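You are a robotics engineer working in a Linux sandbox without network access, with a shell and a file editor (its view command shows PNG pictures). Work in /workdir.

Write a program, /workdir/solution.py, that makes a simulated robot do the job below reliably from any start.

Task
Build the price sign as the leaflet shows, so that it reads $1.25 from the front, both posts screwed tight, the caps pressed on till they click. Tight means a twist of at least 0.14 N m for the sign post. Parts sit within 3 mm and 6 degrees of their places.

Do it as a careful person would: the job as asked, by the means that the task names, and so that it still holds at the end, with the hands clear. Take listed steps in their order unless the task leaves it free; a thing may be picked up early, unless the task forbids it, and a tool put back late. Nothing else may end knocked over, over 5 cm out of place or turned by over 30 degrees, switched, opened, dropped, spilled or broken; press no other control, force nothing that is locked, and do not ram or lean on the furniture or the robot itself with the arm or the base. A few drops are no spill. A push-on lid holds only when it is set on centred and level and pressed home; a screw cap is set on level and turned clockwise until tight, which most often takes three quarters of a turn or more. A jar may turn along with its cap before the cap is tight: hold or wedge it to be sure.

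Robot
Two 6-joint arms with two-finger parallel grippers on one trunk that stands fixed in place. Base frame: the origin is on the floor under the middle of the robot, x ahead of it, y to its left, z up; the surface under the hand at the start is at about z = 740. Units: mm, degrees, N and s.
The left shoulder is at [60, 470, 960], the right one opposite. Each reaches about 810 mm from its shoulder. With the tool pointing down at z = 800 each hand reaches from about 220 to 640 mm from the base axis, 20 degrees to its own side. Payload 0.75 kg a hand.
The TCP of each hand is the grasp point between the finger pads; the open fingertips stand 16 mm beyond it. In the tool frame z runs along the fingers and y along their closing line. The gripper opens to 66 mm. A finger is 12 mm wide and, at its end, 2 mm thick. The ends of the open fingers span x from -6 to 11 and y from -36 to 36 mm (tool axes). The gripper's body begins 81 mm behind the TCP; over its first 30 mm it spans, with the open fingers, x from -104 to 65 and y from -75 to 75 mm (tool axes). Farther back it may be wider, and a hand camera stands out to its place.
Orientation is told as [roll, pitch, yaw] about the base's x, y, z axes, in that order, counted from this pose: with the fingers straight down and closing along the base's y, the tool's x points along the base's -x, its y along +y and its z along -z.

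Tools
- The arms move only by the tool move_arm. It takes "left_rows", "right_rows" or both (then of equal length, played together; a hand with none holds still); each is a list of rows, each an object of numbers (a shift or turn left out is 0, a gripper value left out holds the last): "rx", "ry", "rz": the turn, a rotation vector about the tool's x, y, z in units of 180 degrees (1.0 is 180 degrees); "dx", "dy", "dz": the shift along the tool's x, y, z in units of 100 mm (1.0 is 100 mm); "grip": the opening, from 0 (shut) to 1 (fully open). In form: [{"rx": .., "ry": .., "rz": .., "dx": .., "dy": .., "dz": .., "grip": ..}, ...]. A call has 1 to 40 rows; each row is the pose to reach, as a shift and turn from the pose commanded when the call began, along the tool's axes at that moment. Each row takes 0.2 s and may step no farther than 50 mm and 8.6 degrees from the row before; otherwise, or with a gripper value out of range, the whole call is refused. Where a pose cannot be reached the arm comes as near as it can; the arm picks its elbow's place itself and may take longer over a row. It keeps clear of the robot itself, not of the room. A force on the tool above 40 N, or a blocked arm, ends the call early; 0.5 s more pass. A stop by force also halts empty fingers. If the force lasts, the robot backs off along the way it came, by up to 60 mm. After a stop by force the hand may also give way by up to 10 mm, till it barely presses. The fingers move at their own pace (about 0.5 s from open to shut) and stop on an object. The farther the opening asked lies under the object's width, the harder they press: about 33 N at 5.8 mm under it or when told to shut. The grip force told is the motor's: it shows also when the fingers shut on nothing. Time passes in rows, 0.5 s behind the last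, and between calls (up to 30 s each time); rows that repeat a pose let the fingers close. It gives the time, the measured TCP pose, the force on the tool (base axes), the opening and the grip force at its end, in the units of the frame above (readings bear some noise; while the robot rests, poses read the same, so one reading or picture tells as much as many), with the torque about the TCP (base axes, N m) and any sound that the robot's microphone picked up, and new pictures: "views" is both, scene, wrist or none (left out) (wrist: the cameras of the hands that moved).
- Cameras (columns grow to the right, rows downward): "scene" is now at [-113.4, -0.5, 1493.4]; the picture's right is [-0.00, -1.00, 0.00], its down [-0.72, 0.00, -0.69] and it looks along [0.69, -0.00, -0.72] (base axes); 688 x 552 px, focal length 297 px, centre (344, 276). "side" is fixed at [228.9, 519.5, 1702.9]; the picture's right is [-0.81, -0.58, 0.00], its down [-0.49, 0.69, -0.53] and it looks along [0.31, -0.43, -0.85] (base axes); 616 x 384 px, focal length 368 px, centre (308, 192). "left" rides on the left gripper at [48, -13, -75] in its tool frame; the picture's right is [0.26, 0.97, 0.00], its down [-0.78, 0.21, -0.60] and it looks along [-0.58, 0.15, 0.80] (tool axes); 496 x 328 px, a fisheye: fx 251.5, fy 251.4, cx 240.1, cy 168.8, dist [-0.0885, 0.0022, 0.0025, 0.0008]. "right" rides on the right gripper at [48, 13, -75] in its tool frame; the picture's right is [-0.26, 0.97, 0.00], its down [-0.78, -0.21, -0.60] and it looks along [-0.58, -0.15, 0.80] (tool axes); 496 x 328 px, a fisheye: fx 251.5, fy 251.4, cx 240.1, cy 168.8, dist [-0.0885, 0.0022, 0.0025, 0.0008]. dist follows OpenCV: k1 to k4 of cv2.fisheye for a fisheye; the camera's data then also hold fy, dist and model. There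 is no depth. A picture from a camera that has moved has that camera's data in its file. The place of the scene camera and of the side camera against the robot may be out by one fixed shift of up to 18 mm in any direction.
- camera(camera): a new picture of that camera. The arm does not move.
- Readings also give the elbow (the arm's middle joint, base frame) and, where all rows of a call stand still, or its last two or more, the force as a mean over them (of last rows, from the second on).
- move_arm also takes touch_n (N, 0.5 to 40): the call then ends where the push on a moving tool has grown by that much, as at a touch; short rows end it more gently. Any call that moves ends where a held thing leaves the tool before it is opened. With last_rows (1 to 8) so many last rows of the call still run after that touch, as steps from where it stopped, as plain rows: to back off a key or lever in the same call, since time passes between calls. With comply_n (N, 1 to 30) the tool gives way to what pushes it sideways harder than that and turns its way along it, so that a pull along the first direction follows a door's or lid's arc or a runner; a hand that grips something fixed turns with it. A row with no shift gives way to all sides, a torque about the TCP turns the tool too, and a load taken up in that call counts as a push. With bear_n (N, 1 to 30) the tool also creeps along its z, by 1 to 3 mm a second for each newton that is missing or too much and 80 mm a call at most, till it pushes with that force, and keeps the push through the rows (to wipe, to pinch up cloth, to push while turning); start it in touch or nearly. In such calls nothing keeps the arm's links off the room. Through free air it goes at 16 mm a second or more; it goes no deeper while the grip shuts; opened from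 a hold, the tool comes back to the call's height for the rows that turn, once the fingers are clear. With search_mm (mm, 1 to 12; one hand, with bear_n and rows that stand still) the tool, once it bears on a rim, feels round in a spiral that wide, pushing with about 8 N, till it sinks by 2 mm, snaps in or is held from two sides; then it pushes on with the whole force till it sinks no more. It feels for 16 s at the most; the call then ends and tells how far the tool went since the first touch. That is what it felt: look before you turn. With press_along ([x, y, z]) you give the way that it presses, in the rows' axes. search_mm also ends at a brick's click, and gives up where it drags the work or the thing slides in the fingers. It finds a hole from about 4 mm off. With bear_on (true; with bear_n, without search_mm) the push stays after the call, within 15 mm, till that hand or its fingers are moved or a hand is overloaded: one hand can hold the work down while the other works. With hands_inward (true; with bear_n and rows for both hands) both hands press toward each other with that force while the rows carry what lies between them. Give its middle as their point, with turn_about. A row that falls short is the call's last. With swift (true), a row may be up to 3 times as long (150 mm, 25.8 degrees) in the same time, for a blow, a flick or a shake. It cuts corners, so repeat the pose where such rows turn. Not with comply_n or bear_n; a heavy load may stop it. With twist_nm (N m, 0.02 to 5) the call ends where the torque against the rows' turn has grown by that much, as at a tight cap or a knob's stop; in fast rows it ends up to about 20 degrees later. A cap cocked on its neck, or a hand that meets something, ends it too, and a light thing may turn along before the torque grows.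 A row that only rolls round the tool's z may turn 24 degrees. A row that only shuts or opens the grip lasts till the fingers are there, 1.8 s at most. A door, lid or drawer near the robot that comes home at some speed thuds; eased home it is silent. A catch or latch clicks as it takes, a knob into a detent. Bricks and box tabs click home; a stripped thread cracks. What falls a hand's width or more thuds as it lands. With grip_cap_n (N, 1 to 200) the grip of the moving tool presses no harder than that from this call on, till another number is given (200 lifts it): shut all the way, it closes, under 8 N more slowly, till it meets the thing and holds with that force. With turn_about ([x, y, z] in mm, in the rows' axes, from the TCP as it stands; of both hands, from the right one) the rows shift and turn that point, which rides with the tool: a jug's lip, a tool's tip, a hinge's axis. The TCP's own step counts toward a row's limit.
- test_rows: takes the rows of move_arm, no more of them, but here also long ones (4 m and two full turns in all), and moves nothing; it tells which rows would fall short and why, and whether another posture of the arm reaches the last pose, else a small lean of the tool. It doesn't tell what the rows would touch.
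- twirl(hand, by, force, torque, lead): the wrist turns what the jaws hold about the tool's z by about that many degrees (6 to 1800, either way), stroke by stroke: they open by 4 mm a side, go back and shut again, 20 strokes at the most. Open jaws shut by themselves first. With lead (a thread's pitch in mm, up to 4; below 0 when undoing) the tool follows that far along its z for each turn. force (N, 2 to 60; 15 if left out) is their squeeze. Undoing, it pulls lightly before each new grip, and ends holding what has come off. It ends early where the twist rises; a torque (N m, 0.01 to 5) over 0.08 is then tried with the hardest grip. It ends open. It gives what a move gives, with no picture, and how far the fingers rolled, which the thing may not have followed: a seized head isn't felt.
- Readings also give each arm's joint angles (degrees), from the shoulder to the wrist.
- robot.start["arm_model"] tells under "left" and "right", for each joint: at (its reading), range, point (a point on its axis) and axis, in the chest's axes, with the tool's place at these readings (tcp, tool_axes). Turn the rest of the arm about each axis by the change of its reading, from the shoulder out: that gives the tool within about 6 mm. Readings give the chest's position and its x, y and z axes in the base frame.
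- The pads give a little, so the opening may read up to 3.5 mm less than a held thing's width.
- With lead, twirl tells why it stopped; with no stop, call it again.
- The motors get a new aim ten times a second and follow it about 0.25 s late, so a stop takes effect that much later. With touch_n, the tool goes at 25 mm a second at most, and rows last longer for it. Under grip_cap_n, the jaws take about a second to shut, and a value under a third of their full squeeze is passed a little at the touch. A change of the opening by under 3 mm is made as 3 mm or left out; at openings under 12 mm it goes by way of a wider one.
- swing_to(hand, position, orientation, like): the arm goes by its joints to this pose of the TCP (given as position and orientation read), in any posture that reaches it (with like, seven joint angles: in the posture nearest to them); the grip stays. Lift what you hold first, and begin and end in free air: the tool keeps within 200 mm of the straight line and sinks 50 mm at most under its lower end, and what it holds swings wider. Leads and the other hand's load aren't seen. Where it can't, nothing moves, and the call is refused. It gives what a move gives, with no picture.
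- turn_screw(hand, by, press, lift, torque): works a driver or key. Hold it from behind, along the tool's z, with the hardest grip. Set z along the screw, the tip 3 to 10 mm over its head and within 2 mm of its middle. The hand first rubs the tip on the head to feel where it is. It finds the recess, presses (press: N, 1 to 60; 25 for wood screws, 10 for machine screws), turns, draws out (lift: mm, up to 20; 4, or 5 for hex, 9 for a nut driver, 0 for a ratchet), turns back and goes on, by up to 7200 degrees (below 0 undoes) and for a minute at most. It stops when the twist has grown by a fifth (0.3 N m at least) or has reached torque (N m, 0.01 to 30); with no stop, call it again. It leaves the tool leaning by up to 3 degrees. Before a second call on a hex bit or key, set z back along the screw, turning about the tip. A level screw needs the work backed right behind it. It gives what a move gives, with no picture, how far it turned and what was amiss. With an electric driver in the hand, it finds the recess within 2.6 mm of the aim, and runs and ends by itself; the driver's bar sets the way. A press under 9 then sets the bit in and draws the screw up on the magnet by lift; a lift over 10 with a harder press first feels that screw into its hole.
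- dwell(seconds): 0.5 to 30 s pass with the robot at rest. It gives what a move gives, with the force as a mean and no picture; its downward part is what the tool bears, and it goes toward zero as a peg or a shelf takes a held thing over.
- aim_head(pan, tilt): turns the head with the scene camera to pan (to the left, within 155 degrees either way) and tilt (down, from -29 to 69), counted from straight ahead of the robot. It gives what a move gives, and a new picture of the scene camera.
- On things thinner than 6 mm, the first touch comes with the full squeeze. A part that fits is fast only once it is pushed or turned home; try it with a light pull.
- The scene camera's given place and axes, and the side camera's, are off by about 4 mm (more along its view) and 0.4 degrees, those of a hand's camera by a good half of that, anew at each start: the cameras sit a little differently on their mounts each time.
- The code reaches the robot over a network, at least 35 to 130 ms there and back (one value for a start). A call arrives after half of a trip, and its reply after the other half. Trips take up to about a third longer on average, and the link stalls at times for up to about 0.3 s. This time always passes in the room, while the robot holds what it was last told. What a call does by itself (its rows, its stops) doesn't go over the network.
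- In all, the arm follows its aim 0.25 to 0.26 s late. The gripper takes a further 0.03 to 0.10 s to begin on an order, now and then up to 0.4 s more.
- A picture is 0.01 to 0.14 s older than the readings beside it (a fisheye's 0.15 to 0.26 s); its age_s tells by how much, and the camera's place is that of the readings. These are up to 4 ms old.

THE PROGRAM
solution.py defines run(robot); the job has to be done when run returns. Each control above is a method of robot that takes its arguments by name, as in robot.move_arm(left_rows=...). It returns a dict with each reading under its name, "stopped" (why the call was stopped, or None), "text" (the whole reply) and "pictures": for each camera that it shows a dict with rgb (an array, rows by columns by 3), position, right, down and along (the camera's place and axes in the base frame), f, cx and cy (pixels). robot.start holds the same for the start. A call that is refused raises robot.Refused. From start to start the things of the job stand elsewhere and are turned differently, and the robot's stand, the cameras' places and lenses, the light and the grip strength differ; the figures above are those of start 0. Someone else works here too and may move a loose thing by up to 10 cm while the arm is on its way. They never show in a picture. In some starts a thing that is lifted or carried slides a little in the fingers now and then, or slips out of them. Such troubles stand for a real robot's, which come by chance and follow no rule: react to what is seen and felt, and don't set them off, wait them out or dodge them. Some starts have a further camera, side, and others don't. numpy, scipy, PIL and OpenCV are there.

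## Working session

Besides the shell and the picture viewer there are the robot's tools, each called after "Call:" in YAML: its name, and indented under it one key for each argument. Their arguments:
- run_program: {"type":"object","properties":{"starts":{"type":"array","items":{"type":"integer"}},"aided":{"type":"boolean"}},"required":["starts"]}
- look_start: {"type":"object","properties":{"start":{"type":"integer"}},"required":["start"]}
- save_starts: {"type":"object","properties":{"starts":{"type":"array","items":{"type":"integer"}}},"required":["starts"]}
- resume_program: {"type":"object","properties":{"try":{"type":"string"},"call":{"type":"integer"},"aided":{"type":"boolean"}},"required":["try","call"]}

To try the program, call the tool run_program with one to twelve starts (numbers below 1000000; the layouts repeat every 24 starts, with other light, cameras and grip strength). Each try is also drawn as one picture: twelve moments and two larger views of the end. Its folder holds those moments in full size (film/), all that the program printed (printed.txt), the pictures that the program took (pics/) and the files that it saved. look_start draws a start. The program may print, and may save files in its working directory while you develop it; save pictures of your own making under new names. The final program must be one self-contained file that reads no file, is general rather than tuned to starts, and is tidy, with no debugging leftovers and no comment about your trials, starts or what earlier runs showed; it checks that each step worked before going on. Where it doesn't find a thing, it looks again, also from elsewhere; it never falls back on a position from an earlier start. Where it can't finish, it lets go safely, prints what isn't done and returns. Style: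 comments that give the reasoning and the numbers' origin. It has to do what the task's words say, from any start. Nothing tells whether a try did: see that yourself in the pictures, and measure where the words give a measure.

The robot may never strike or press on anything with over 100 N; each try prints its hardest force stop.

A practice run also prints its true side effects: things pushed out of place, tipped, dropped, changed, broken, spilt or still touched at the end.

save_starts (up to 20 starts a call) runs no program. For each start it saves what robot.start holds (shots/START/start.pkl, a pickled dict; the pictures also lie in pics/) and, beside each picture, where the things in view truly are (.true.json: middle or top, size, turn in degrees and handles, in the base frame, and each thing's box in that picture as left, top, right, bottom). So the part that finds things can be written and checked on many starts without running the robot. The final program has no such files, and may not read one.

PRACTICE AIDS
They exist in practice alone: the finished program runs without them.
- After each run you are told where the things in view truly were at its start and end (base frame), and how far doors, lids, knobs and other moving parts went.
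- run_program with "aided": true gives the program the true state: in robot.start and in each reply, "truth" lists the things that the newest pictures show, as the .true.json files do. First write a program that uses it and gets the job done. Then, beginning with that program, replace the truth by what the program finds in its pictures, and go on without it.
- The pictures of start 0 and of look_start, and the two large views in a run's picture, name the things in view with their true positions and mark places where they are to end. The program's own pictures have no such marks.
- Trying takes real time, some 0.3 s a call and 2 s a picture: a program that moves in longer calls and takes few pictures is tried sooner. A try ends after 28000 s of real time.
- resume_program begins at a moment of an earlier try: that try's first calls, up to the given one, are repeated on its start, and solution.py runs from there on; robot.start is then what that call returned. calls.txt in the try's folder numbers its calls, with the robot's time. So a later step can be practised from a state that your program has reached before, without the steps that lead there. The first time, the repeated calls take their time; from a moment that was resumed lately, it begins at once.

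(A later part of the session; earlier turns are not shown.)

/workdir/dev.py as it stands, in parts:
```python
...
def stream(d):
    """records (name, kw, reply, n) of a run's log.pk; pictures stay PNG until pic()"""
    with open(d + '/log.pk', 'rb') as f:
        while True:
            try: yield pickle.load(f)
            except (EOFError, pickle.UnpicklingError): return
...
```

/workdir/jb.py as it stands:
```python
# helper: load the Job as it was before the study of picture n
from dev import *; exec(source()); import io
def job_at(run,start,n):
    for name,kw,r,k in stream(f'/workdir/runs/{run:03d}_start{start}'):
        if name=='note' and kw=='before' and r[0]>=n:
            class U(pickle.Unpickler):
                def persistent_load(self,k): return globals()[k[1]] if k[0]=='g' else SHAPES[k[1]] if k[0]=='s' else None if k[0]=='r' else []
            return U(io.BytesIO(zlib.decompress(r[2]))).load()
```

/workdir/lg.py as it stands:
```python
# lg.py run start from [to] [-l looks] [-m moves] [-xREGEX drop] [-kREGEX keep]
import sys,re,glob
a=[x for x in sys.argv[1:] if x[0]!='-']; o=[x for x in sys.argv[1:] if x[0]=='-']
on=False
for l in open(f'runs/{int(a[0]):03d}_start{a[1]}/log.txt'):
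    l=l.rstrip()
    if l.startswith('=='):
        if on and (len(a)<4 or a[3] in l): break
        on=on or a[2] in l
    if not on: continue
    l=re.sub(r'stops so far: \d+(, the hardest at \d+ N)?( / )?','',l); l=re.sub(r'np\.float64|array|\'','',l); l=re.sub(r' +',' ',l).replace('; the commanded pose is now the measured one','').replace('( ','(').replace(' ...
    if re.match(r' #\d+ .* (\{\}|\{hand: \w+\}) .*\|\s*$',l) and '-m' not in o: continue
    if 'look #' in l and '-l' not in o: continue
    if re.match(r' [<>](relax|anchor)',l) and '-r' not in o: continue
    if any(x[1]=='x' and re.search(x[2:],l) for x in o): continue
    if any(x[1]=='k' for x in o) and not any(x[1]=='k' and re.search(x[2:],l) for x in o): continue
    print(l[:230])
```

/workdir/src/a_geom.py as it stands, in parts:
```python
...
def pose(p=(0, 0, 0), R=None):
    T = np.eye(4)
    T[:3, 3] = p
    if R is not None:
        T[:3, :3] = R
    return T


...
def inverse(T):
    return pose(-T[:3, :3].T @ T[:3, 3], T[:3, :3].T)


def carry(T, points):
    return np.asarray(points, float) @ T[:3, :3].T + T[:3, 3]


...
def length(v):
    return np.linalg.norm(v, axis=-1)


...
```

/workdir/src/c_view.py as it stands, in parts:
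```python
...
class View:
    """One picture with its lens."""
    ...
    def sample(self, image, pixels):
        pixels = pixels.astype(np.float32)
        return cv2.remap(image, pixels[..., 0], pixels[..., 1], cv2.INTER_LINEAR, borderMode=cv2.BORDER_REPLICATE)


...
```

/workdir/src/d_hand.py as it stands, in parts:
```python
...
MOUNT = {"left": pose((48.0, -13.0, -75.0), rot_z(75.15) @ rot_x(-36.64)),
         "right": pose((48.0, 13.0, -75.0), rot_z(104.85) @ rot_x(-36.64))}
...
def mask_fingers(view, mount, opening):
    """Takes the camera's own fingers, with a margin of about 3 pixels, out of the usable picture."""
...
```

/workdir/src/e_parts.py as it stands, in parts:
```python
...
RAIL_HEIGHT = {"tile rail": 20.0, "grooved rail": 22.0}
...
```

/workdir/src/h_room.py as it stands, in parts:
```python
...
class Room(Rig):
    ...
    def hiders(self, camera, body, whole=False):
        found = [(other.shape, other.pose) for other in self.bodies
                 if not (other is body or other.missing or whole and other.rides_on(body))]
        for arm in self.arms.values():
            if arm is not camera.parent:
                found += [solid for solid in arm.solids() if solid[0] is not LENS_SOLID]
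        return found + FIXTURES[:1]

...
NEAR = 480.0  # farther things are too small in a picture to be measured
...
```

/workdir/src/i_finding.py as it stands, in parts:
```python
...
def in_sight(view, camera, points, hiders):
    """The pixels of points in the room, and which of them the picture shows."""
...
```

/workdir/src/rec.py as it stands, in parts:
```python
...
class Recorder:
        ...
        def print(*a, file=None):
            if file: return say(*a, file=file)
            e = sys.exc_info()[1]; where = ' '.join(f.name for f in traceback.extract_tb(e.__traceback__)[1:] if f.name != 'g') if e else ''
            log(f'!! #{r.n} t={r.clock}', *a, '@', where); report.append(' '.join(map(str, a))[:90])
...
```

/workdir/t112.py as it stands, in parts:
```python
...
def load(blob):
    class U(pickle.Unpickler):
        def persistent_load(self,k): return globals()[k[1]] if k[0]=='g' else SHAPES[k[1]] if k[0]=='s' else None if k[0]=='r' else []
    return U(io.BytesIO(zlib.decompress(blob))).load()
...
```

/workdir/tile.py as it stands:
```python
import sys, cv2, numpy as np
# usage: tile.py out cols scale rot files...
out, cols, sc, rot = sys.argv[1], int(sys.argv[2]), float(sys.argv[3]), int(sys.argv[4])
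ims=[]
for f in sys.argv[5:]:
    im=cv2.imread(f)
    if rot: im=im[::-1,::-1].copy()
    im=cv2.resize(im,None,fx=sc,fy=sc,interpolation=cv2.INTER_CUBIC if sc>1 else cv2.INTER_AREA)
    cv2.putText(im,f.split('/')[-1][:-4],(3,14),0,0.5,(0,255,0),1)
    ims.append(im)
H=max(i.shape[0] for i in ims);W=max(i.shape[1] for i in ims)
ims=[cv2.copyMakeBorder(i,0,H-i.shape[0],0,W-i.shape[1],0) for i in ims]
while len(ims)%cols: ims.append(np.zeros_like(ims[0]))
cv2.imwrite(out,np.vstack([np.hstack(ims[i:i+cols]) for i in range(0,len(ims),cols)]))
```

```bash
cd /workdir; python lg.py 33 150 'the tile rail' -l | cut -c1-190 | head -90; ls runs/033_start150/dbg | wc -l
```

```text
== the tile rail #277 t=458.3 cpu=82
 >take #277 t=458.3 (left, tile rail, ([20., 0., 11.]), 180, 0, est [371.1 -16.2 750. ] true@277 [374.0, -11.0, 750.0] yaw -9.0 tilt 0)
 look #280 l: base 0.74/170 d1.4, rack 0.73/271 d1.9, Trail 0.70/311 d1.3, Grail 0.98/103 d0.6, tile 0.97/45 d0.8, tile 0.76/15 d1.8, tile 0.92/48 d2.6, tile 0.17/26 d0.7, tile 0.61/17 d0.2
 look #283 l: base 0.69/130 d0.5, rack 0.88/107 d0.3, Grail 0.96/73 d0.3, tile 0.85/20 d0.1, tile 0.74/17 d0.6, Trail 0.62/311 d0.1
 <clasp #287 t=477.6 (tile rail, 21.5, 33.2)
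 look #290 l: base 0.68/116 d0.6, rack 0.85/31 d0.5, Trail* 0.79/266 d1.4, Grail 0.93/32 d0.2
 <take #290 t=480.6 (21.5, [0.31 -0.34 -0.12 -1.77 0.15 0.00])
 #291 t=483.2 move_arm left {} -> p[363.2, 4.4, 820.4] F[-3.0, 5.7, -0.1] T[-0.15, -0.02, 0.03] w0.0 | stopped in row 4 (left hand): the held thing left the tool
!! #292 t=484.1 the tile rail: the left arm was stopped: stopped in row 4 (left hand): the held thing left the tool @ hang_rail bring travel
 >get_clear #292 t=484.1 []
 look #295 l: base 0.70/165 d0.3, rack 0.96/28 d0.2, cap 1.00/16 d0.5, pt 0.59/39 d0.1, post 0.58/18 d0.2
 look #296 r: base 0.88/156 d0.8, post 0.92/25 d0.3, post 0.85/76 d0.7
 <search #296 t=487.3 (tile rail, True, est [292.6 -10.9 750.1])
 >peer #296 t=487.3 [292.61 -10.93 739.99]
 look #300 l: base 0.79/204 d0.9, Trail 0.70/188 d0.7
 >take #300 t=502.0 (left, tile rail, ([20., 0., 11.]), 180, 0, est [293.1 -10.9 750.2])
 look #303 l: base 0.81/253 d0.7, rack 0.78/153 d0.6, Grail 0.93/99 d0.5, tile 0.83/17 d0.1, tile 0.85/22 d0.3, cap 1.00/19 d0.1, post 0.80/61 d0.2, post 0.92/62 d0.3, Trail 0.49/309 d0.8, t
 look #306 l: base 0.77/158 d0.4, rack 0.89/54 d0.5, Grail 0.96/23 d0.1, cap 0.98/11 d0.0, post 0.93/16 d0.2, post 0.83/27 d0.3, Trail 0.55/306 d0.8
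 <clasp #309 t=514.5 (tile rail, 21.5, 32.7)
 look #312 l: base 0.85/215 d0.3, Grail 0.98/55 d0.1, cap 1.00/16 d0.1, post 0.97/90 d0.1, rack 0.28/20 d0.2, Trail* 0.58/270 d1.4
 <take #312 t=519.1 (21.5, [-0.65 0.00 -0.57 0.00 0.05 0.00])
 <watch #314 t=550.8 (([-55.24, -54.66, 85.8 ]), ([0.54, 0.54, -0.64]))
 look #316 l: base 1.00/64 d1.4, Grail 0.96/43 d0.3, cap 0.91/22 d0.1, Trail* 0.48/270 d1.4
 look #317 r: base 0.93/213 d1.4, cap 1.00/16 d0.1, post 0.87/87 d0.7, post 0.88/55 d0.3, Trail* 0.28/276 d0.7
 >enter #318 t=555.4 left tile rail 106.0 5
 look #320 l: base 1.00/71 d0.2, Grail 0.96/46 d0.5, cap 1.00/22 d0.1, Trail* 0.49/267 d1.9
 look #321 r: base 0.92/208 d0.4, cap 1.00/19 d0.4, post 0.82/82 d0.2, post 0.89/49 d0.1, Trail* 0.27/280 d3.1
 check_hold #321 [0.76 0.33 110.39 -0.22 -0.56 -0.28] sd [2.54 0.71 2.47] F [0.5, -0.4, 3.6] w 21.5
 slide #322 [0.40 2.14 109.60 0.02 0.13 0.11] sd F [8.5, -9.1, -1.5] w 21.5
 slide #323 [0.48 1.29 101.62 0.13 0.20 -0.42] sd F [-2.2, 0.6, 1.8] w 21.5
 look #325 l: base 0.98/69 d0.2, Grail 0.95/48 d0.5, cap 1.00/23 d0.3, Trail* 0.51/276 d2.7
 look #326 r: base 0.95/196 d0.4, cap 1.00/16 d0.2, post 0.89/76 d0.2, post 0.95/39 d0.1, Trail* 0.25/269 d9.0
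 check_hold #326 [0.62 1.14 101.28 0.13 0.17 -0.50] sd [2.81 0.74 2.73] F [-1.7, 1.3, 2.5] w 21.5
 >enter #327 t=567.9 left tile rail 74.0 5
 look #329 l: base 0.84/85 d0.2, rack 0.74/18 d0.9, Grail 0.81/51 d0.0, foot 0.98/18 d0.4, cap 0.96/23 d0.2, Trail* 0.55/287 d5.5, post 0.41/14 d0.1
 look #330 r: base 0.88/185 d0.6, cap 1.00/17 d0.2, post 0.74/71 d0.2, post 0.88/31 d0.1, Trail* 0.43/254 d9.1
 check_hold #330 [-0.78 0.90 80.59 0.19 0.22 -0.10] sd [3.06 0.76 2.97] F [1.3, -2.4, 3.9] w 21.7
 slide #331 [-0.49 0.80 78.34 0.31 0.41 -0.11] sd F [-0.9, 1.3, 1.7] w 21.7
 slide #332 [0.25 0.65 69.56 0.09 -0.08 -0.13] sd F [-0.1, -0.2, 4.3] w 21.7
 look #334 l: base 0.79/101 d1.5, rack 0.76/20 d0.5, Grail 0.76/56 d0.4, foot 0.98/19 d0.1, cap 1.00/23 d0.2, Trail* 0.56/266 d9.2, post 0.37/24 d0.4
 look #335 r: base 0.90/184 d0.3, cap 1.00/16 d0.1, post 0.79/73 d0.1, post 0.96/31 d0.0, Trail* 0.42/255 d8.2
 check_hold #335 [0.10 0.55 69.18 0.11 -0.09 -0.09] sd [3.29 0.79 3.19] F [-0.2, -0.2, 3.5] w 21.7
 look #341 l: base 0.45/564 d0.6, rack 0.77/129 d1.0, Grail 0.93/96 d0.2, tile 0.77/24 d0.2, tile 0.92/26 d0.2, cap 1.00/24 d0.2, post 0.86/73 d0.3, Trail 0.11/302 d1.7
 look #342 r: base 0.50/386 d1.1, cap 1.00/16 d0.1, post 0.84/59 d0.2, post 0.96/55 d0.1, Trail 0.09/221 d0.6
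!! #342 t=587.6 the tile rail: the tile rail is not where it was @ hang_rail settle is_home confirm
 >get_clear #342 t=587.6 []
 look #344 l: base 0.47/571 d0.3, rack 0.79/130 d0.4, Grail 0.93/95 d0.1, tile 0.79/30 d0.1, tile 0.91/26 d0.0, cap 1.00/24 d0.2, post 0.90/78 d0.2, Trail 0.12/287 d7.9
 look #345 r: base 0.49/392 d1.1, cap 1.00/17 d0.1, post 0.83/60 d0.1, post 0.95/58 d0.1, Trail 0.11/228 d1.2
 >peer #345 t=591.2 [357.94 129.59 796.92]
 look #349 l: base 0.60/472 d1.5, cap 0.86/21 d0.5, post 0.83/49 d0.2, Trail 0.16/191 d2.9, post 0.70/73 d0.6
 look #351 l: base 0.60/468 d0.9, cap 0.78/18 d0.2, post 0.76/53 d0.1, Trail 0.17/189 d3.0, post 0.69/71 d0.1
 look #352 r:
!! #352 t=607.3 the tile rail: the tile rail is not where it was @ hang_rail placed is_home confirm
 >get_clear #352 t=607.3 []
 look #354 l: base 0.63/471 d0.8, cap 0.83/18 d0.2, post 0.83/53 d0.1, Trail 0.15/178 d6.7, post 0.65/68 d0.1
 look #355 r:
 >peer #355 t=610.0 [358.23 129.42 796.85]
 look #358 l: base 0.62/468 d0.9, cap 0.81/16 d0.1, post 0.85/48 d0.1, Trail 0.22/173 d7.2, post 0.70/63 d0.1
 look #360 l: base 0.61/467 d0.7, cap 0.86/22 d0.2, post 0.82/49 d0.1, post 0.72/68 d0.1, Trail 0.21/177 d5.7
 look #361 r:
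!! #361 t=615.8 the tile rail: the tile rail is not where it was @ hang_rail placed is_home confirm
 >get_clear #361 t=615.8 []
 look #363 l: base 0.61/467 d0.6, cap 0.81/21 d0.1, post 0.84/53 d0.1, post 0.72/70 d0.1, Trail 0.20/175 d7.7
 look #364 r:
 >peer #364 t=618.2 [358.17 129.32 796.82]
 look #367 l: base 0.60/475 d0.6, cap 0.90/20 d0.1, post 0.84/49 d0.0, Trail 0.19/170 d6.8, post 0.64/70 d0.1
 look #369 l: base 0.61/473 d0.1, cap 0.91/22 d0.2, post 0.79/49 d0.1, Trail 0.23/177 d6.3, post 0.68/73 d0.1
 look #370 r:
!! #370 t=624.2 the tile rail: the tile rail is not where it was @ hang_rail placed is_home confirm
 >get_clear #370 t=624.2 []
 look #372 l: base 0.61/468 d0.4, cap 0.90/21 d0.1, post 0.84/48 d0.1, Trail 0.16/226 d6.6, post 0.66/71 d0.1
 look #373 r:
 >peer #373 t=626.7 [358.14 129.24 796.81]
 look #376 l: base 0.63/468 d0.3, cap 0.90/20 d0.1, post 0.92/52 d0.1, Trail 0.17/177 d5.3, post 0.69/66 d0.1
 look #378 l: base 0.61/470 d0.6, cap 0.84/19 d0.0, post 0.82/51 d0.1, Trail 0.09/220 d15.0, post 0.68/70 d0.0
 look #379 r:
!! #379 t=632.8 the tile rail: the tile rail is not where it was @ hang_rail placed is_home confirm
FAILED the tile rail
205
```

```bash
cd /workdir && python lg.py 33 159 'the header card' -l | cut -c1-210
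```

```text
== the header card #768 t=1257.0 cpu=290
 >take #768 t=1257.0 (left, header card, ([0., 0., 71.]), 0, 30, est [657.8 322.5 785.6] true@768 [660.0, 320.0, 786.0] yaw -90.0 tilt 0)
 look #771 l: stand 0.66/257 d2.7, base 0.72/30 d0.7, head 1.00/87 d0.5, foot 1.00/50 d0.4
 look #774 l: base 0.70/174 d1.7, stand 0.89/251 d1.1, head 1.00/81 d0.2, Trail 0.79/39 d0.1, foot 1.00/61 d0.3, Grail 0.81/32 d0.9, tile 0.75/13 d0.3, tile 0.09/18 d0.3, pt 0.54/29 d0.1
 <clasp #778 t=1274.2 (header card, 3.0, 32.7)
 look #781 l: base 0.77/362 d1.5, stand 0.85/127 d0.5, Trail 0.78/81 d0.4, Grail 0.78/63 d0.6, foot 1.00/59 d0.3, tile 0.95/30 d0.1, cap 1.00/21 d0.2, post 0.85/59 d0.2, head* 0.99/35 d2.1, tile 0.65/31 d0.1, p
 <take #781 t=1277.1 (2.8, [0.95 0.04 0.90 -0.12 0.91 0.08])
 <watch #783 t=1285.5 (([-1.88, -123.77, 102.86]), ([-0., 0.76, -0.65]))
 look #785 l: base 0.85/90 d1.8, Trail 0.99/23 d0.1, cap 0.90/10 d0.2, head* 0.96/36 d0.6, Grail 0.67/52 d1.6
 look #786 r: base 0.85/722 d0.7, head* 0.97/153 d1.6, Trail 0.75/193 d0.4, Grail 0.84/292 d0.9, tile 0.77/28 d0.1, tile 0.80/29 d0.1, tile 1.00/24 d0.1, tile 0.94/27 d0.1, pt 0.96/24 d0.1, cap 0.90/29 d0.2, ca
 >enter #789 t=1292.0 left header card 11.0 6
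 look #791 l: base 0.90/90 d0.6, head* 0.97/36 d1.0, Trail 1.00/29 d0.1, Grail 0.77/54 d0.6, foot 0.97/39 d1.6
 look #792 r: base 0.86/702 d0.6, head* 0.90/152 d1.1, Trail 0.77/178 d0.3, Grail 0.79/277 d0.4, tile 0.73/28 d0.1, tile 0.72/29 d0.2, tile 1.00/24 d0.1, tile 0.85/27 d0.0, pt 1.00/22 d0.1, cap 0.90/29 d0.1, ca
 check_hold #792 [0.22 2.83 17.00 0.18 -0.10 0.13] sd [0.29 0.23 0.21] F [0.6, 0.0, 3.3] w 2.8
 slide #793 [0.19 1.78 14.33 0.17 0.09 -0.07] sd F [-1.6, 2.3, 1.3] w 2.8
 slide #794 [0.52 0.19 8.18 0.23 -0.21 -0.26] sd F [-1.3, 0.2, 9.3] w 2.8
 look #796 l: base 0.87/92 d0.6, head* 0.95/33 d0.8, Trail 0.95/31 d0.1, foot 0.96/40 d0.6, Grail 0.66/54 d1.0
 look #797 r: base 0.85/676 d0.9, head* 0.94/121 d1.6, Trail 0.72/189 d0.2, Grail 0.84/232 d0.3, tile 0.74/27 d0.1, tile 0.99/25 d0.0, tile 0.99/27 d0.1, pt 0.96/23 d0.2, cap 0.93/30 d0.1, cap 1.00/26 d0.3, pos
 check_hold #797 [0.96 0.75 7.20 0.07 -0.88 -0.55] sd [0.27 0.22 0.21] F [-1.0, 0.4, 9.3] w 2.8
 slide #798 [0.92 0.64 7.00 0.16 -0.87 -0.60] sd F [-6.2, 7.0, 11.6] w 2.8
 look #800 l: base 0.83/98 d0.3, head* 0.95/35 d1.8, Trail 0.99/28 d0.1, foot 0.96/42 d0.2, Grail 0.63/54 d0.4
 look #801 r: base 0.85/661 d0.8, head* 0.92/126 d1.6, Trail 0.71/185 d0.1, Grail 0.84/226 d0.2, tile 0.78/30 d0.1, tile 0.75/29 d0.0, tile 1.00/23 d0.0, tile 0.96/28 d0.0, pt 1.00/23 d0.1, cap 0.97/29 d0.1, ca
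 check_hold #801 [0.62 0.63 6.96 -0.03 -0.91 -0.78] sd [0.25 0.22 0.21] F [-6.5, 7.7, 11.5] w 2.8
 nudge #802 [-1.38 1.84 0.14 0.84 0.10 0.57] sd F [0.6, 0.2, 6.0] w 2.8
 look #804 l: base 0.61/126 d0.3, head* 0.93/31 d4.1, Trail 0.79/38 d0.2, foot 0.96/42 d0.8, Grail 0.40/50 d0.1
 look #805 r: base 0.83/631 d0.5, head* 0.91/120 d4.4, Trail 0.70/186 d0.1, Grail 0.79/215 d0.1, tile 0.72/30 d0.1, tile 0.78/28 d0.1, tile 1.00/24 d0.1, tile 0.87/27 d0.1, pt 1.00/23 d0.1, cap 0.90/29 d0.1, ca
 check_hold #805 [-1.28 1.09 1.73 0.64 0.83 0.26] sd [0.26 0.25 0.22] F [1.7, 1.0, 5.0] w 2.8
 look #815 l: base 0.60/243 d1.0, head 0.95/81 d0.5, Trail 0.80/32 d0.2, Grail 0.53/47 d1.0
 look #816 r: base 0.86/772 d0.2, head 0.90/119 d1.4, Trail 0.74/183 d0.2, Grail 0.84/218 d0.4, tile 0.71/29 d0.1, tile 0.83/29 d0.1, tile 1.00/24 d0.1, tile 0.95/27 d0.1, pt 1.00/23 d0.1, cap 0.90/29 d0.1, cap
 <is_home #816 t=1319.4 (header card, np.True_, [-1.01 0.44 0.49 -1.24 -0.49 -0.86], est [352.6 122.1 921.5] true@816 [357.0, 120.0, 921.0] yaw -19.0 tilt 2)
```

```bash
cd /workdir && D=runs/033_start150/dbg; python tile.py /tmp/a.png 2 0.85 0 $D/0280_left.jpg $D/0300_left.jpg $D/0303_left.jpg $D/0312_left.jpg $D/0317_right.jpg $D/0330_right.jpg; sed -n 26,62p src/e_parts.py
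```

```text
        out = 0.01 * unit(np.cross(b - a, UP))
        shape.line(a, b, out + UP, out - UP, BLUE)
    shape.slot(0, FOOT_SLOT_Y, BASE_TOP, 42.5, 6.3, BLUE)
    for x in (-STUD_X, STUD_X):
        shape.drum(x, STUD_Y, 3.6, BASE_TOP, STUD_TOP - 1, CHROME)
    return shape


def rail_shape(height, bore, slots):
    shape = Shape().box((-98, -10.95, 0), (98, 10.95, height - 0.3), DARK)
    for side in (-1, 1):
        shape.drum(side * STUD_X, 0, 12, 0, height, DARK).rim(side * STUD_X, 0, height, bore, 1, DARK, True)
        shape.block((side * 90, side * 108), (-8, 8), (0, height + 0.3))
    for x, long, wide in slots:
        shape.slot(x, 0, height, long, wide, DARK)
    return shape


def post_shape(stuff, thickness=1.0, aside=0.0):
    shape = Shape()
    for radius, low, high in (13, 0, POST_FOOT), (6.5, POST_FOOT, POST_SHOULDER), (3.95, POST_SHOULDER, POST_TOP):
        shape.drum(aside * radius, 0, thickness * radius, low, high, stuff)
    return shape


def tile_shape(wide):
    return Shape().box((-wide / 2, -TILE_THICK / 2, 0), (wide / 2, TILE_THICK / 2, TILE_HEIGHT), YELLOW)


def cap_shape():
    dome = [(2.6 + 7.3 * np.cos(a), 14.7 + 7.3 * np.sin(a)) for a in np.radians(np.arange(0, 90, 1.5))]
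    shape = Shape()
    shape.lathe(0, 0, [(9.9, z) for z in range(1, 15)] + dome, RED)
    shape.rim(0, 0, 0, 9.85, -1, RED, step=1.0)
    return shape.pillar(0, 0, 9.9, 0, 14.7).pillar(0, 0, 7, 14.7, 20.4).pillar(0, 0, 2.6, 20.4, 22)
```

View /tmp/a.png

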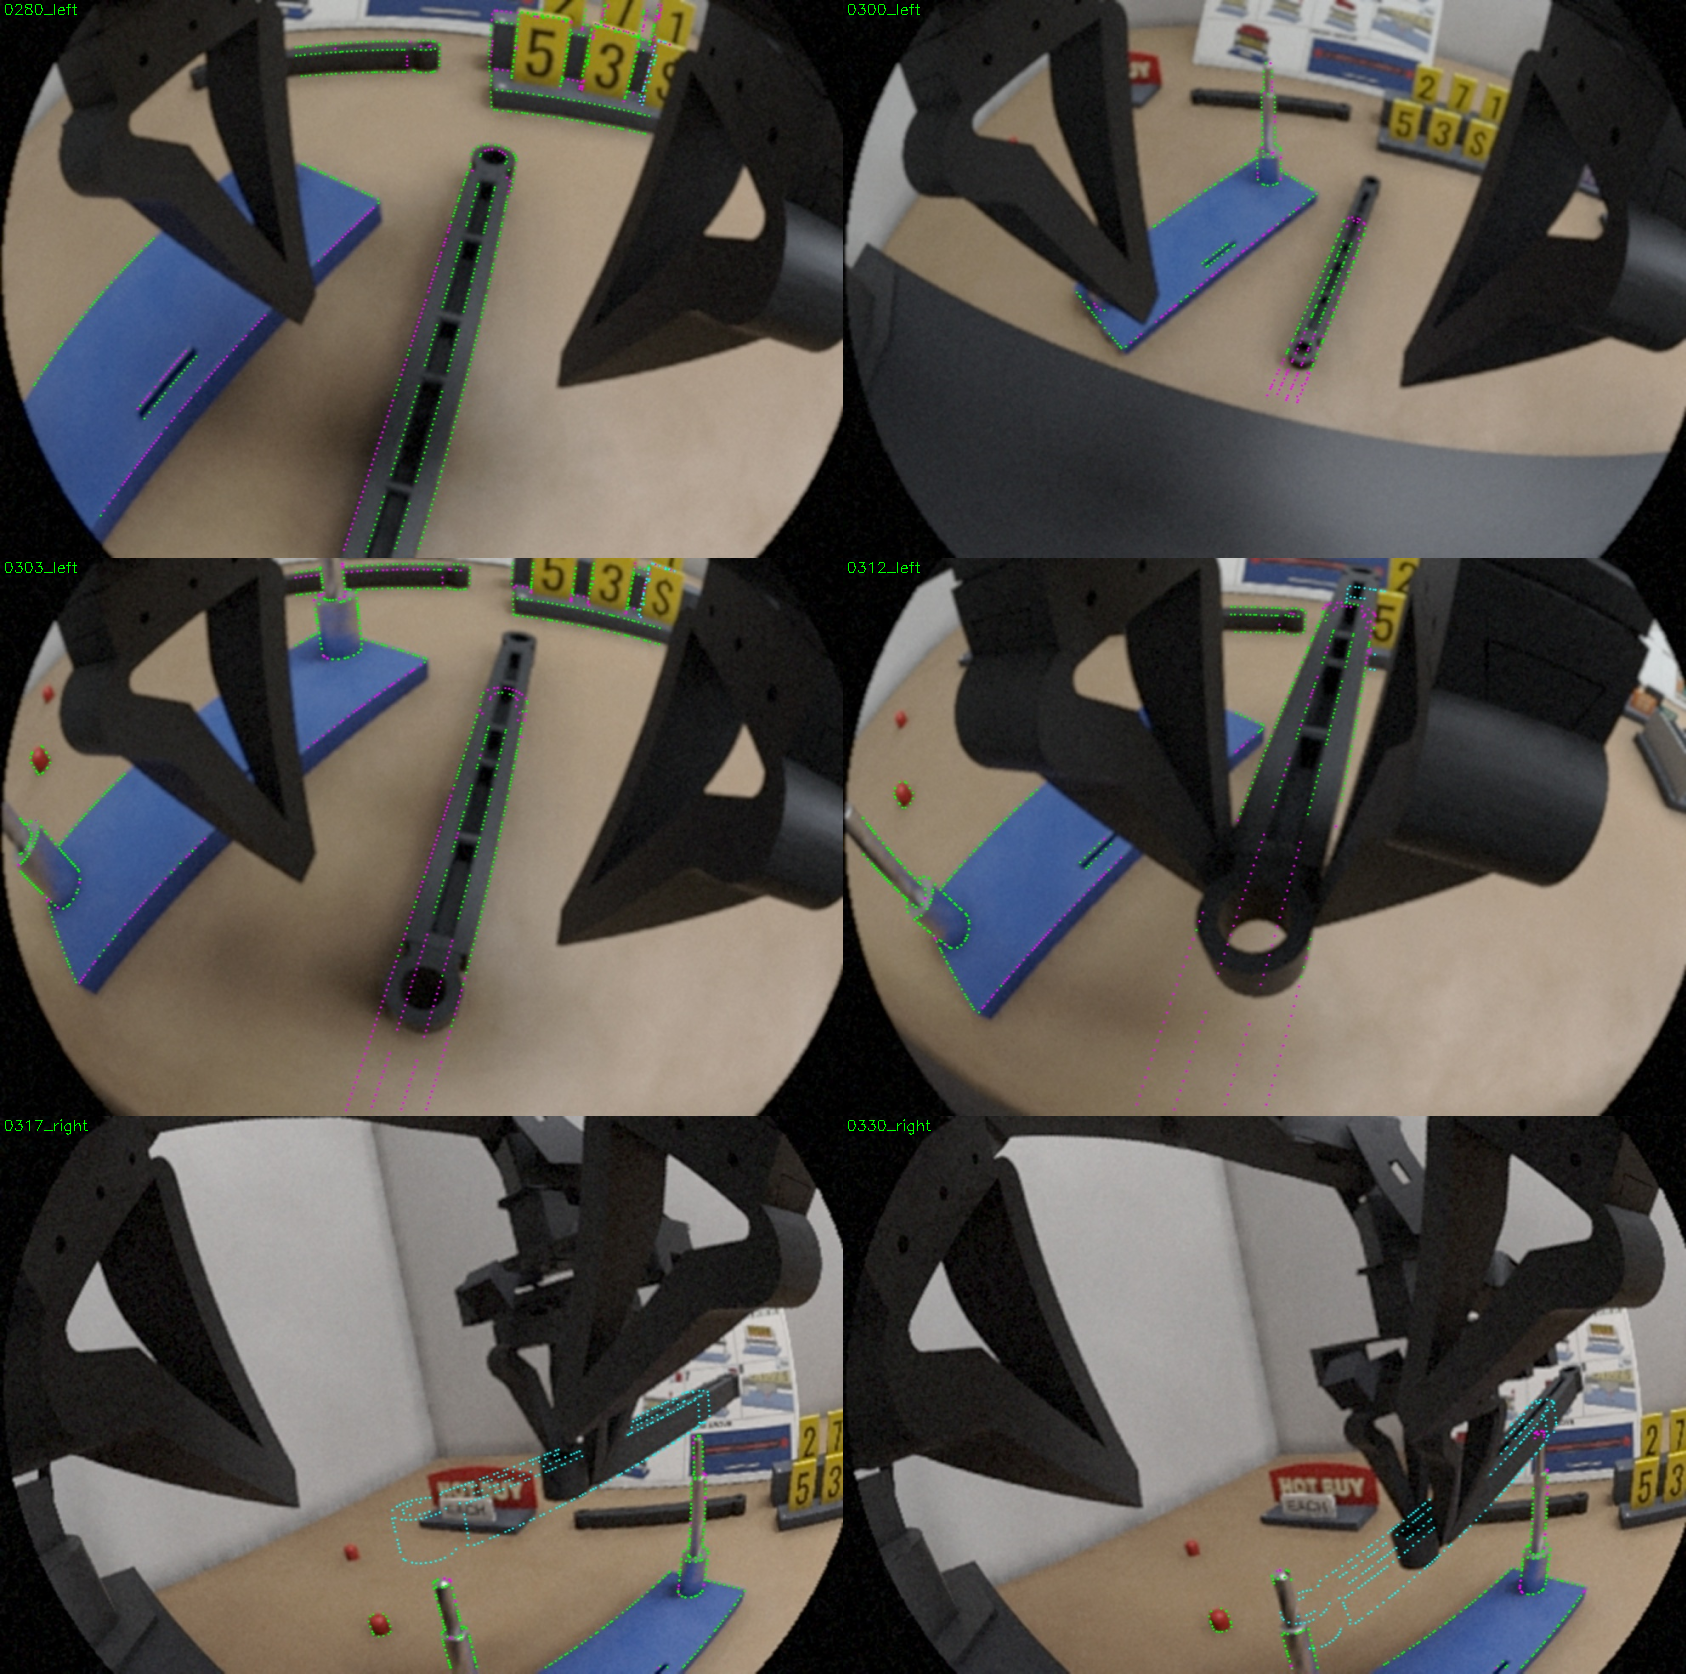

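```bash
cd /workdir && sed -n 215,374p src/i_finding.py; D=runs/033_start150/dbg; python tile.py /tmp/a.png 2 0.85 0 $D/0295_left.jpg $D/0296_right.jpg
```

```text
    def sightings(self, body, view, camera):
        stuff, points, rests = LOOKS[body.kind]
        known = [other for other in self.bodies if not other.missing]
        small = [(other.shape, other.pose) for other in known if stuff in MISTAKEN[other.kind]]
        small += [solid for arm in self.arms.values() if arm is not camera.parent for solid in arm.solids()]
        large = FIXTURES + [(NEIGHBOUR_KIT, rack.pose) for rack in known if rack.kind == "rack"]
        hidden = covered(view, camera, small, large)
        found = []
        if stuff == CHROME:
            grid = TABLE_GRID
            for other in known:
                at, shape = carry(inverse(other.pose), grid), other.shape
                grid = grid[np.any((at < shape.low - 9) | (at > shape.high + 9), 1)]
            found = post_sightings(view, camera, hidden, grid, 8)
            if not self.surveyed:  # nothing has been touched yet, so none has fallen
                return found
        view.likeness = view.likeness or likeness(view, camera)
        return found + colour_sightings(view, camera, view.likeness[stuff], hidden, points, rests, TABLE_GRID, 5)

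    def search(self, body, view, camera):
        """Looks for a lost body all over one picture."""
        hiders, old, finds = self.hiders(camera, body, True), (body.parent, body.place), []
        facing = body.pose[:3, 0] if self.riders(body) else None
        for score, place in self.sightings(body, view, camera):
            self.lay(body, place, *((15.0, 6.0) if body.kind == "stand" else (5.0, 3.0)))
            match = self.belief.match(view, camera, body, hiders, shape=self.whole(body))
            # A far cap is too small for its edges to tell; chrome, which has only edges, must show them well.
            share = match.share if match else score * (body.kind == "cap")
            if share > (0.5 if body.kind != "post" else 0.76 if upright(place) else 0.62) and share + score > 1.1:
                place = place @ nudge(match.moved) if match else place
                if body.kind == "base" and facing is not None:  # what is built on it may hide its slot
                    place = place @ pose(R=rot_z(180 * (place[:3, 0] @ facing < 0)))
                else:
                    place = self.made_out(body, place, view, camera, hiders)
                finds += [] if place is None else [(share + score, place)]
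        if not finds:
            self.belief.put(body, *old, sigmas(3.0, 3.0))
            body.lost = True
            return False
        place = max(finds, key=lambda find: find[0])[1]
        body.place, body.checked = place, False
        self.lay(body, resting(place), 10.0 + length(place[:3, 3] - camera.pose[:3, 3]) / 200, 2.5)
        match = self.belief.match(view, camera, body, hiders, shape=self.whole(body))
        if match and match.share > 0.5:
            self.belief.accept(match, camera, body)
        return True

    def made_out(self, body, place, view, camera, hiders):
        """The pose of a find, a base's turned to have its slot in front; None if the find stands in another thing
        or is the other rail."""
        others = [(other.shape, other.pose) for other in self.bodies if not other.missing and not other.rides_on(body)]
        if clearance([(body.shape, place)], others, 1) < -4:
            return None
        if body.kind != "base" and not body.kind.endswith("rail"):
            return place
        contrast = slot_contrast(view, camera, body.kind, place, hiders)
        if contrast is None:
            return None
        if body.kind == "base":
            return place @ pose(R=rot_z(180 * (contrast < 0))) if abs(contrast) > 0.15 else None
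        # The tile rail's slots are darker by 0.7 and more; the grooved rail is plain there to within 0.1.
        return place if (contrast > 0.35) == (body.kind == "tile rail") else None

    def review(self, views):
        """Fits all that the pictures (view, camera) show, and notes which loose things are no longer where they were.
        Gives for each body in view the best share of its outline that was found."""
        shares, plain = {}, set()
        for view, camera in views:
            for body, match in self.study(view, camera).items():
                shares[body] = max(match.share, shares.get(body, 0.0))
                plain |= {body} if len(match.outline.pixels) > (18 if body.kind == "cap" else 45) else set()
        for body in plain:
            body.checked |= shares[body] > (0.68 if body.shape is SHAPES["post"] else 0.55)
            vouched = any(shares[other] > 0.6 for other in plain if other.rides_on(body))
            if body.parent is None and shares[body] < (0.25 if body.checked else 0.42) and not vouched:
                body.lost = True
        # A false find may have been drawn onto a true one.
        for one, other in itertools.combinations([body for body in self.bodies if body.parent is None and not body.lost], 2):
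            if length((one.pose - other.pose)[:2, 3]) < 15:
                one.lost = other.lost = True
        return shares

    def look(self, *arms):
        self.call("dwell", seconds=0.5)  # the pictures are a quarter of a second old
        self.views = [(self.picture(arm), arm.camera) for arm in arms]
        return self.review(self.views)

    def search_all(self, views):
        for kind in LOOKS:
            # What stands in a lost thing would pass for a loose part of its kind, and the red card for a cap.
            alike = self.all(kind, "header card") if kind == "cap" else self.all(kind)
            for body in self.all(kind):
                if body.lost and not any(other.missing and other.parent is not None for other in alike):
                    any(self.search(body, *view) for view in views)

    def peer(self, point, tried, yaws=range(-120, 121, 30)):
        """Looks down on a point between a hand's fingers, from a place that is not among those tried for it."""
        options = []
        for arm, yaw, ahead in itertools.product(self.arms.values(), yaws, (140, 70, 200)):
            at = point[:2] - ahead * rot_z(yaw)[:2, 0]
            for height in (STATION_HEIGHT, STATION_HEIGHT + 60):
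                q = arm.aim(pose((*at, height), tool_axes(yaw)), 1)
                new = min([length(at - old) for aim, old in tried if length(aim - point) < 60] + [160])
                if reserve(q) > 5 and new > 60:
                    cost = (np.abs(q - arm.q).max() / 90 + abs(ahead - 140) / 100 + (height - STATION_HEIGHT) / 50
                            + 3 * bool(arm.held) - new / 60)
                    options.append((cost, at, arm, q))
        for _, at, arm, q in sorted(options, key=lambda option: option[0]):
            if self.room(arm, q, self.obstacles(arm, other_arm=False), 25) >= 25:
                tried.append((point, at))
                self.travel(arm, q, None if arm.held else FULL_OPENING)
                return self.look(arm)
        self.views = []
        return {}

    def find(self, patience):
        """Looks from ever more places until all loose things are found and have been seen from close by."""
        tried, swept, misses, overviewed = [], [], collections.Counter(), False
        for _ in range(patience):
            self.search_all(self.views)
            doubtful = [body for body in self.bodies if body.parent is None and (body.lost or not body.checked)]
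            if not doubtful:
                return
            # Posts first, since the arms keep clear only of those that they know.
            body = min(doubtful, key=lambda body: (body.lost, body.kind != "post"))
            if not body.lost:
                share = self.peer(body.pose[:3, 3], tried).get(body, 0.0)
                misses[body] += 1
                if not body.checked and misses[body] % 3 == 0:
                    body.checked, body.lost = share > 0.5, share <= 0.5
            elif not overviewed:
                for arm in self.arms.values():
                    self.withdraw(arm)
                self.views, overviewed = [self.overview()], True
            else:
                # Where it was seen last, then ever farther from there.
                last = body.pose[:3, 3] * (1, 1, 0) + TABLE * UP
                points = SWEEP + [last] * int(last[0] > 0)
                swept.append(min(points, key=lambda point: length(point - last) * (last[0] > 0)
                                 + 250 * sum(length(point - old) < 1 for old in swept)))
                self.peer(swept[-1], tried)

    def read_tiles(self, rack):
        """The tile for each character of the price."""
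        tiles, tried, read = self.all("tile"), [], {}
        for x in (0, -50, 50, 0, -50, 50):
            facing = int(yaw_of(rack.pose)) + 90
            shares = self.peer(carry(rack.pose, (x, 30, 0)), tried, (facing, facing - 20, facing + 20))
            for (view, camera), tile in itertools.product(self.views, tiles):
                scores = read_tile(view, camera, tile, self.hiders(camera, tile)) if shares.get(tile, 0) > 0.6 else {}
                sign = max(scores, key=scores.get, default=None)
                # The right character matches by about 0.9, the most similar wrong one by 0.75.
                if sign and scores[sign] > read.get(sign, (0.82, None))[0]:
                    read[sign] = scores[sign], tile
            if len({tile for _, tile in read.values()}) == len(STROKES):
                return {".": self.all("point tile")[0], **{sign: tile for sign, (_, tile) in read.items()}}
        raise Stuck("the tiles cannot be read")
```

View /tmp/a.png

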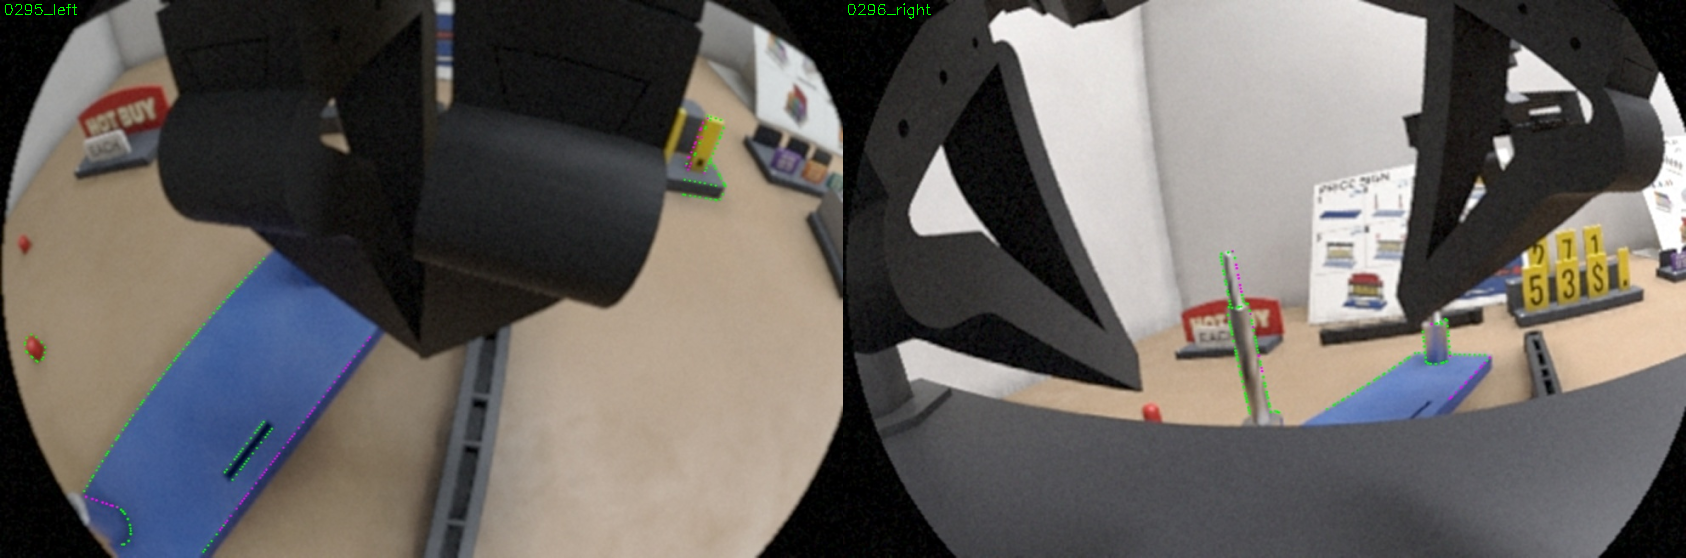

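```bash
cd /workdir && grep -H -E '^!!.*(left the tool|slipped out)' runs/0{18,20,21,22,23,24,33}_*/log.txt | sed -E 's/runs\///; s/\/log.txt:!!//; s/the (left|right) arm was stopped: stopped in row [0-9]+ \((left|right) hand\): //; s/; the commanded pose is now the measured one//' | cut -c1-170; grep -H -E 'left the tool|slipped' runs/0{25,32}_*/printed.txt | cut -c1-120; echo; find runs -name log.pk | awk -F/ '{print substr($2,1,3)}' | sort | uniq -c; ls shots | wc -l; grep -n "def traits" -A12 src/c_view.py
```

```text
018_start55 #605 t=849.1 bringing the grooved rail within reach: the grooved rail has slipped out @ gather_rail relocate take check_hold
018_start55 #630 t=891.0 bringing the grooved rail within reach: the held thing left the tool @ gather_rail relocate set_down travel
022_start87 #415 t=658.9 the tile rail: the tile rail has slipped out @ hang_rail fetch_for fetch take check_hold
023_start109 #393 t=617.2 the tile rail: the held thing left the tool @ hang_rail fetch_for fetch relocate set_down travel
033_start150 #292 t=484.1 the tile rail: the held thing left the tool @ hang_rail bring travel
runs/025_start133/printed.txt:screwing on the left post: the post has slipped out
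runs/025_start137/printed.txt:bringing the grooved rail within reach: the right arm was stopped: stopped in row 13 (righ
runs/032_start150/printed.txt:bringing the grooved rail within reach: the left arm was stopped: stopped in row 8 (left h

      1 017
      8 019
      1 023
      1 026
      1 027
      3 028
      6 031
24
12:def traits(rgb):
13-    """For each stuff a number that is high on it; ratios, so that the light's strength drops out."""
14-    r, g, b = rgb[..., 0], rgb[..., 1], rgb[..., 2]
15-    blue = (b - r) / (b + r + 20)
16-    dark = -np.log((r + g + b) / 3 + 12)
17-    red = (r - np.maximum(g, b) - 0.7 * np.maximum(g - b, 0)) / (r + g + 20)  # near 0 on the table's wood
18-    return np.stack([blue, (np.minimum(r, g) - b) / (g + b + 20), red, dark, np.log(np.minimum(r, b) + 12),
19-                     0 * r, blue + 0.3 * dark, blue], -1)
20-
21-
22-class View:
23-    """One picture with its lens."""
24-
```

```bash
cd /workdir && find runs -name log.pk | tr '\n' ' '; cat > t116.py <<'E'
# contrast at the ends of lying rails, at the believed pose and shifted along the length
from t112 import *
import glob
def ends(view,camera,place,hiders,h):
    out=[]
    for side in (-1,1):
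        points=np.array([(side*x,y,h) for x in (88,94,100) for y in (-7.5,7.5)])
        levels,seen=[],True
        for step in ((0,0,0),(side*56,0,-10)):
            pixels,shown=in_sight(view,camera,carry(place,points+step),hiders)
            levels.append(np.log(view.sample(view.rgb,pixels[None])[0].mean(1)+8)); seen=seen&shown
        out.append(float(np.mean((levels[1]-levels[0])[seen])) if np.sum(seen)>=4 else None)
    return out
rows=[]
for f in sorted(glob.glob('runs/0[23]*/log.pk')):
    pics={}; d='/workdir/'+f[:-7]; befores={}
    for name,kw,r,k in stream(d):
        if name=='camera': pics={k:r['pictures'],**{a:b for a,b in pics.items() if a>k-4}}
        if name=='note' and kw=='before' and r[0] in pics and r[1]!='scene': befores[r[0],r[1]]=r[2]
        if name=='note' and kw=='look' and (r[0],r[1]) in befores:
            J=load(befores.pop((r[0],r[1]))); a=J.arms[r[1]]; v=None
            a.camera.place=inverse(a.pose)@r[2]['arms'][r[1]][3]
            for b,(kind,P,lost,parent) in zip(J.bodies,r[2]['bodies']):
                if kind.endswith('rail') and parent is None and not lost and b.checked and length((P-a.camera.pose)[:3,3])<NEAR:
                    if v is None: v=View(pic(pics[r[0]][r[1]])); mask_fingers(v,MOUNT[r[1]],a.opening)
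                    H=J.hiders(a.camera,b)
                    rows.append((f[5:-7],r[0],kind,[ends(v,a.camera,P@pose((s,0,0)),H,RAIL_HEIGHT[kind]) for s in (0,-30,30,-50,50,-80,80)]))
pickle.dump(rows,open('/tmp/ends.pk','wb'))
for i,s in enumerate((0,-30,30,-50,50,-80,80)):
    m=np.array([max(e for e in r[3][i] if e is not None) for r in rows if any(e is not None for e in r[3][i])])
    print(s,len(m),'of',len(rows),np.percentile(m,[0,1,5,25,50,75,95,99,100]).round(2))
for r in rows:
    e=[x for x in r[3][0] if x is not None]
    if e and max(e)<0.35: print(r[:3],np.round(e,2))
E
OMP_NUM_THREADS=1 python t116.py | head -70
```

```text
runs/027_start133/log.pk runs/031_start222/log.pk runs/028_start202/log.pk runs/019_start5/log.pk runs/031_start219/log.pk runs/031_start221/log.pk runs/026_start133/log.pk runs/028_start205/log.pk runs/019_start2/log.pk runs/019_start6/log.pk runs/019_start1/log.pk runs/017_start41/log.pk runs/019_start0/log.pk runs/023_start113/log.pk runs/019_start7/log.pk runs/031_start213/log.pk runs/019_start4/log.pk runs/019_start3/log.pk runs/031_start214/log.pk runs/031_start212/log.pk runs/028_start209/log.pk 0 221 of 844 [-0.46 -0.28 -0.2   0.49  0.6   0.77  0.93  1.    1.02]
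-30 197 of 844 [-1.52 -1.46 -0.92 -0.64 -0.36  0.17  0.32  0.7   0.88]
30 251 of 844 [-1.44 -1.07 -0.61 -0.16  0.32  0.55  1.15  1.24  1.27]
-50 172 of 844 [-1.65 -1.43 -1.23 -0.95 -0.39  0.    0.07  0.12  0.18]
50 254 of 844 [-1.73 -1.48 -1.   -0.37 -0.02  0.09  1.    1.47  1.71]
-80 156 of 844 [-2.18 -1.96 -1.64 -1.07 -0.43  0.    0.05  0.35  0.52]
80 248 of 844 [-1.88 -1.21 -0.93 -0.15 -0.02  0.02  0.23  0.77  1.06]
('026_start133', 59, 'tile rail') [-0.03]
('026_start133', 59, 'grooved rail') [0.31]
('026_start133', 62, 'tile rail') [-0.13]
('026_start133', 62, 'grooved rail') [0.27]
('028_start202', 24, 'tile rail') [0.35]
('028_start202', 161, 'tile rail') [-0.29]
('028_start202', 177, 'tile rail') [-0.27]
('028_start202', 215, 'tile rail') [-0.27]
('028_start202', 219, 'tile rail') [-0.24]
('028_start202', 224, 'tile rail') [-0.23]
('028_start202', 232, 'tile rail') [-0.22]
('028_start202', 242, 'tile rail') [-0.23]
('028_start202', 252, 'tile rail') [-0.21]
('028_start202', 262, 'tile rail') [-0.2]
('028_start202', 273, 'tile rail') [-0.2]
('028_start205', 45, 'grooved rail') [0.33]
('028_start205', 48, 'grooved rail') [0.2]
('028_start205', 71, 'grooved rail') [0.29]
('031_start213', 30, 'grooved rail') [0.11]
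('031_start213', 59, 'tile rail') [0.15]
('031_start214', 68, 'grooved rail') [-0.01]
('031_start214', 78, 'tile rail') [0.27]
('031_start219', 24, 'grooved rail') [-0.]
('031_start219', 56, 'grooved rail') [ 0.04 -1.41]
('031_start221', 24, 'grooved rail') [0.34]
('031_start222', 27, 'grooved rail') [-0.46]
('031_start222', 45, 'grooved rail') [0.07]
('031_start222', 51, 'grooved rail') [-0.26]
('031_start222', 69, 'grooved rail') [-0.37]
('031_start222', 225, 'tile rail') [0.22]
('031_start222', 229, 'tile rail') [0.3]
('031_start222', 234, 'tile rail') [0.19]
('031_start222', 242, 'tile rail') [0.19]
('031_start222', 252, 'tile rail') [0.2]
('031_start222', 262, 'tile rail') [0.13]
('031_start222', 271, 'tile rail') [0.17]
('031_start222', 281, 'tile rail') [0.17]
('031_start222', 292, 'tile rail') [0.14]
```

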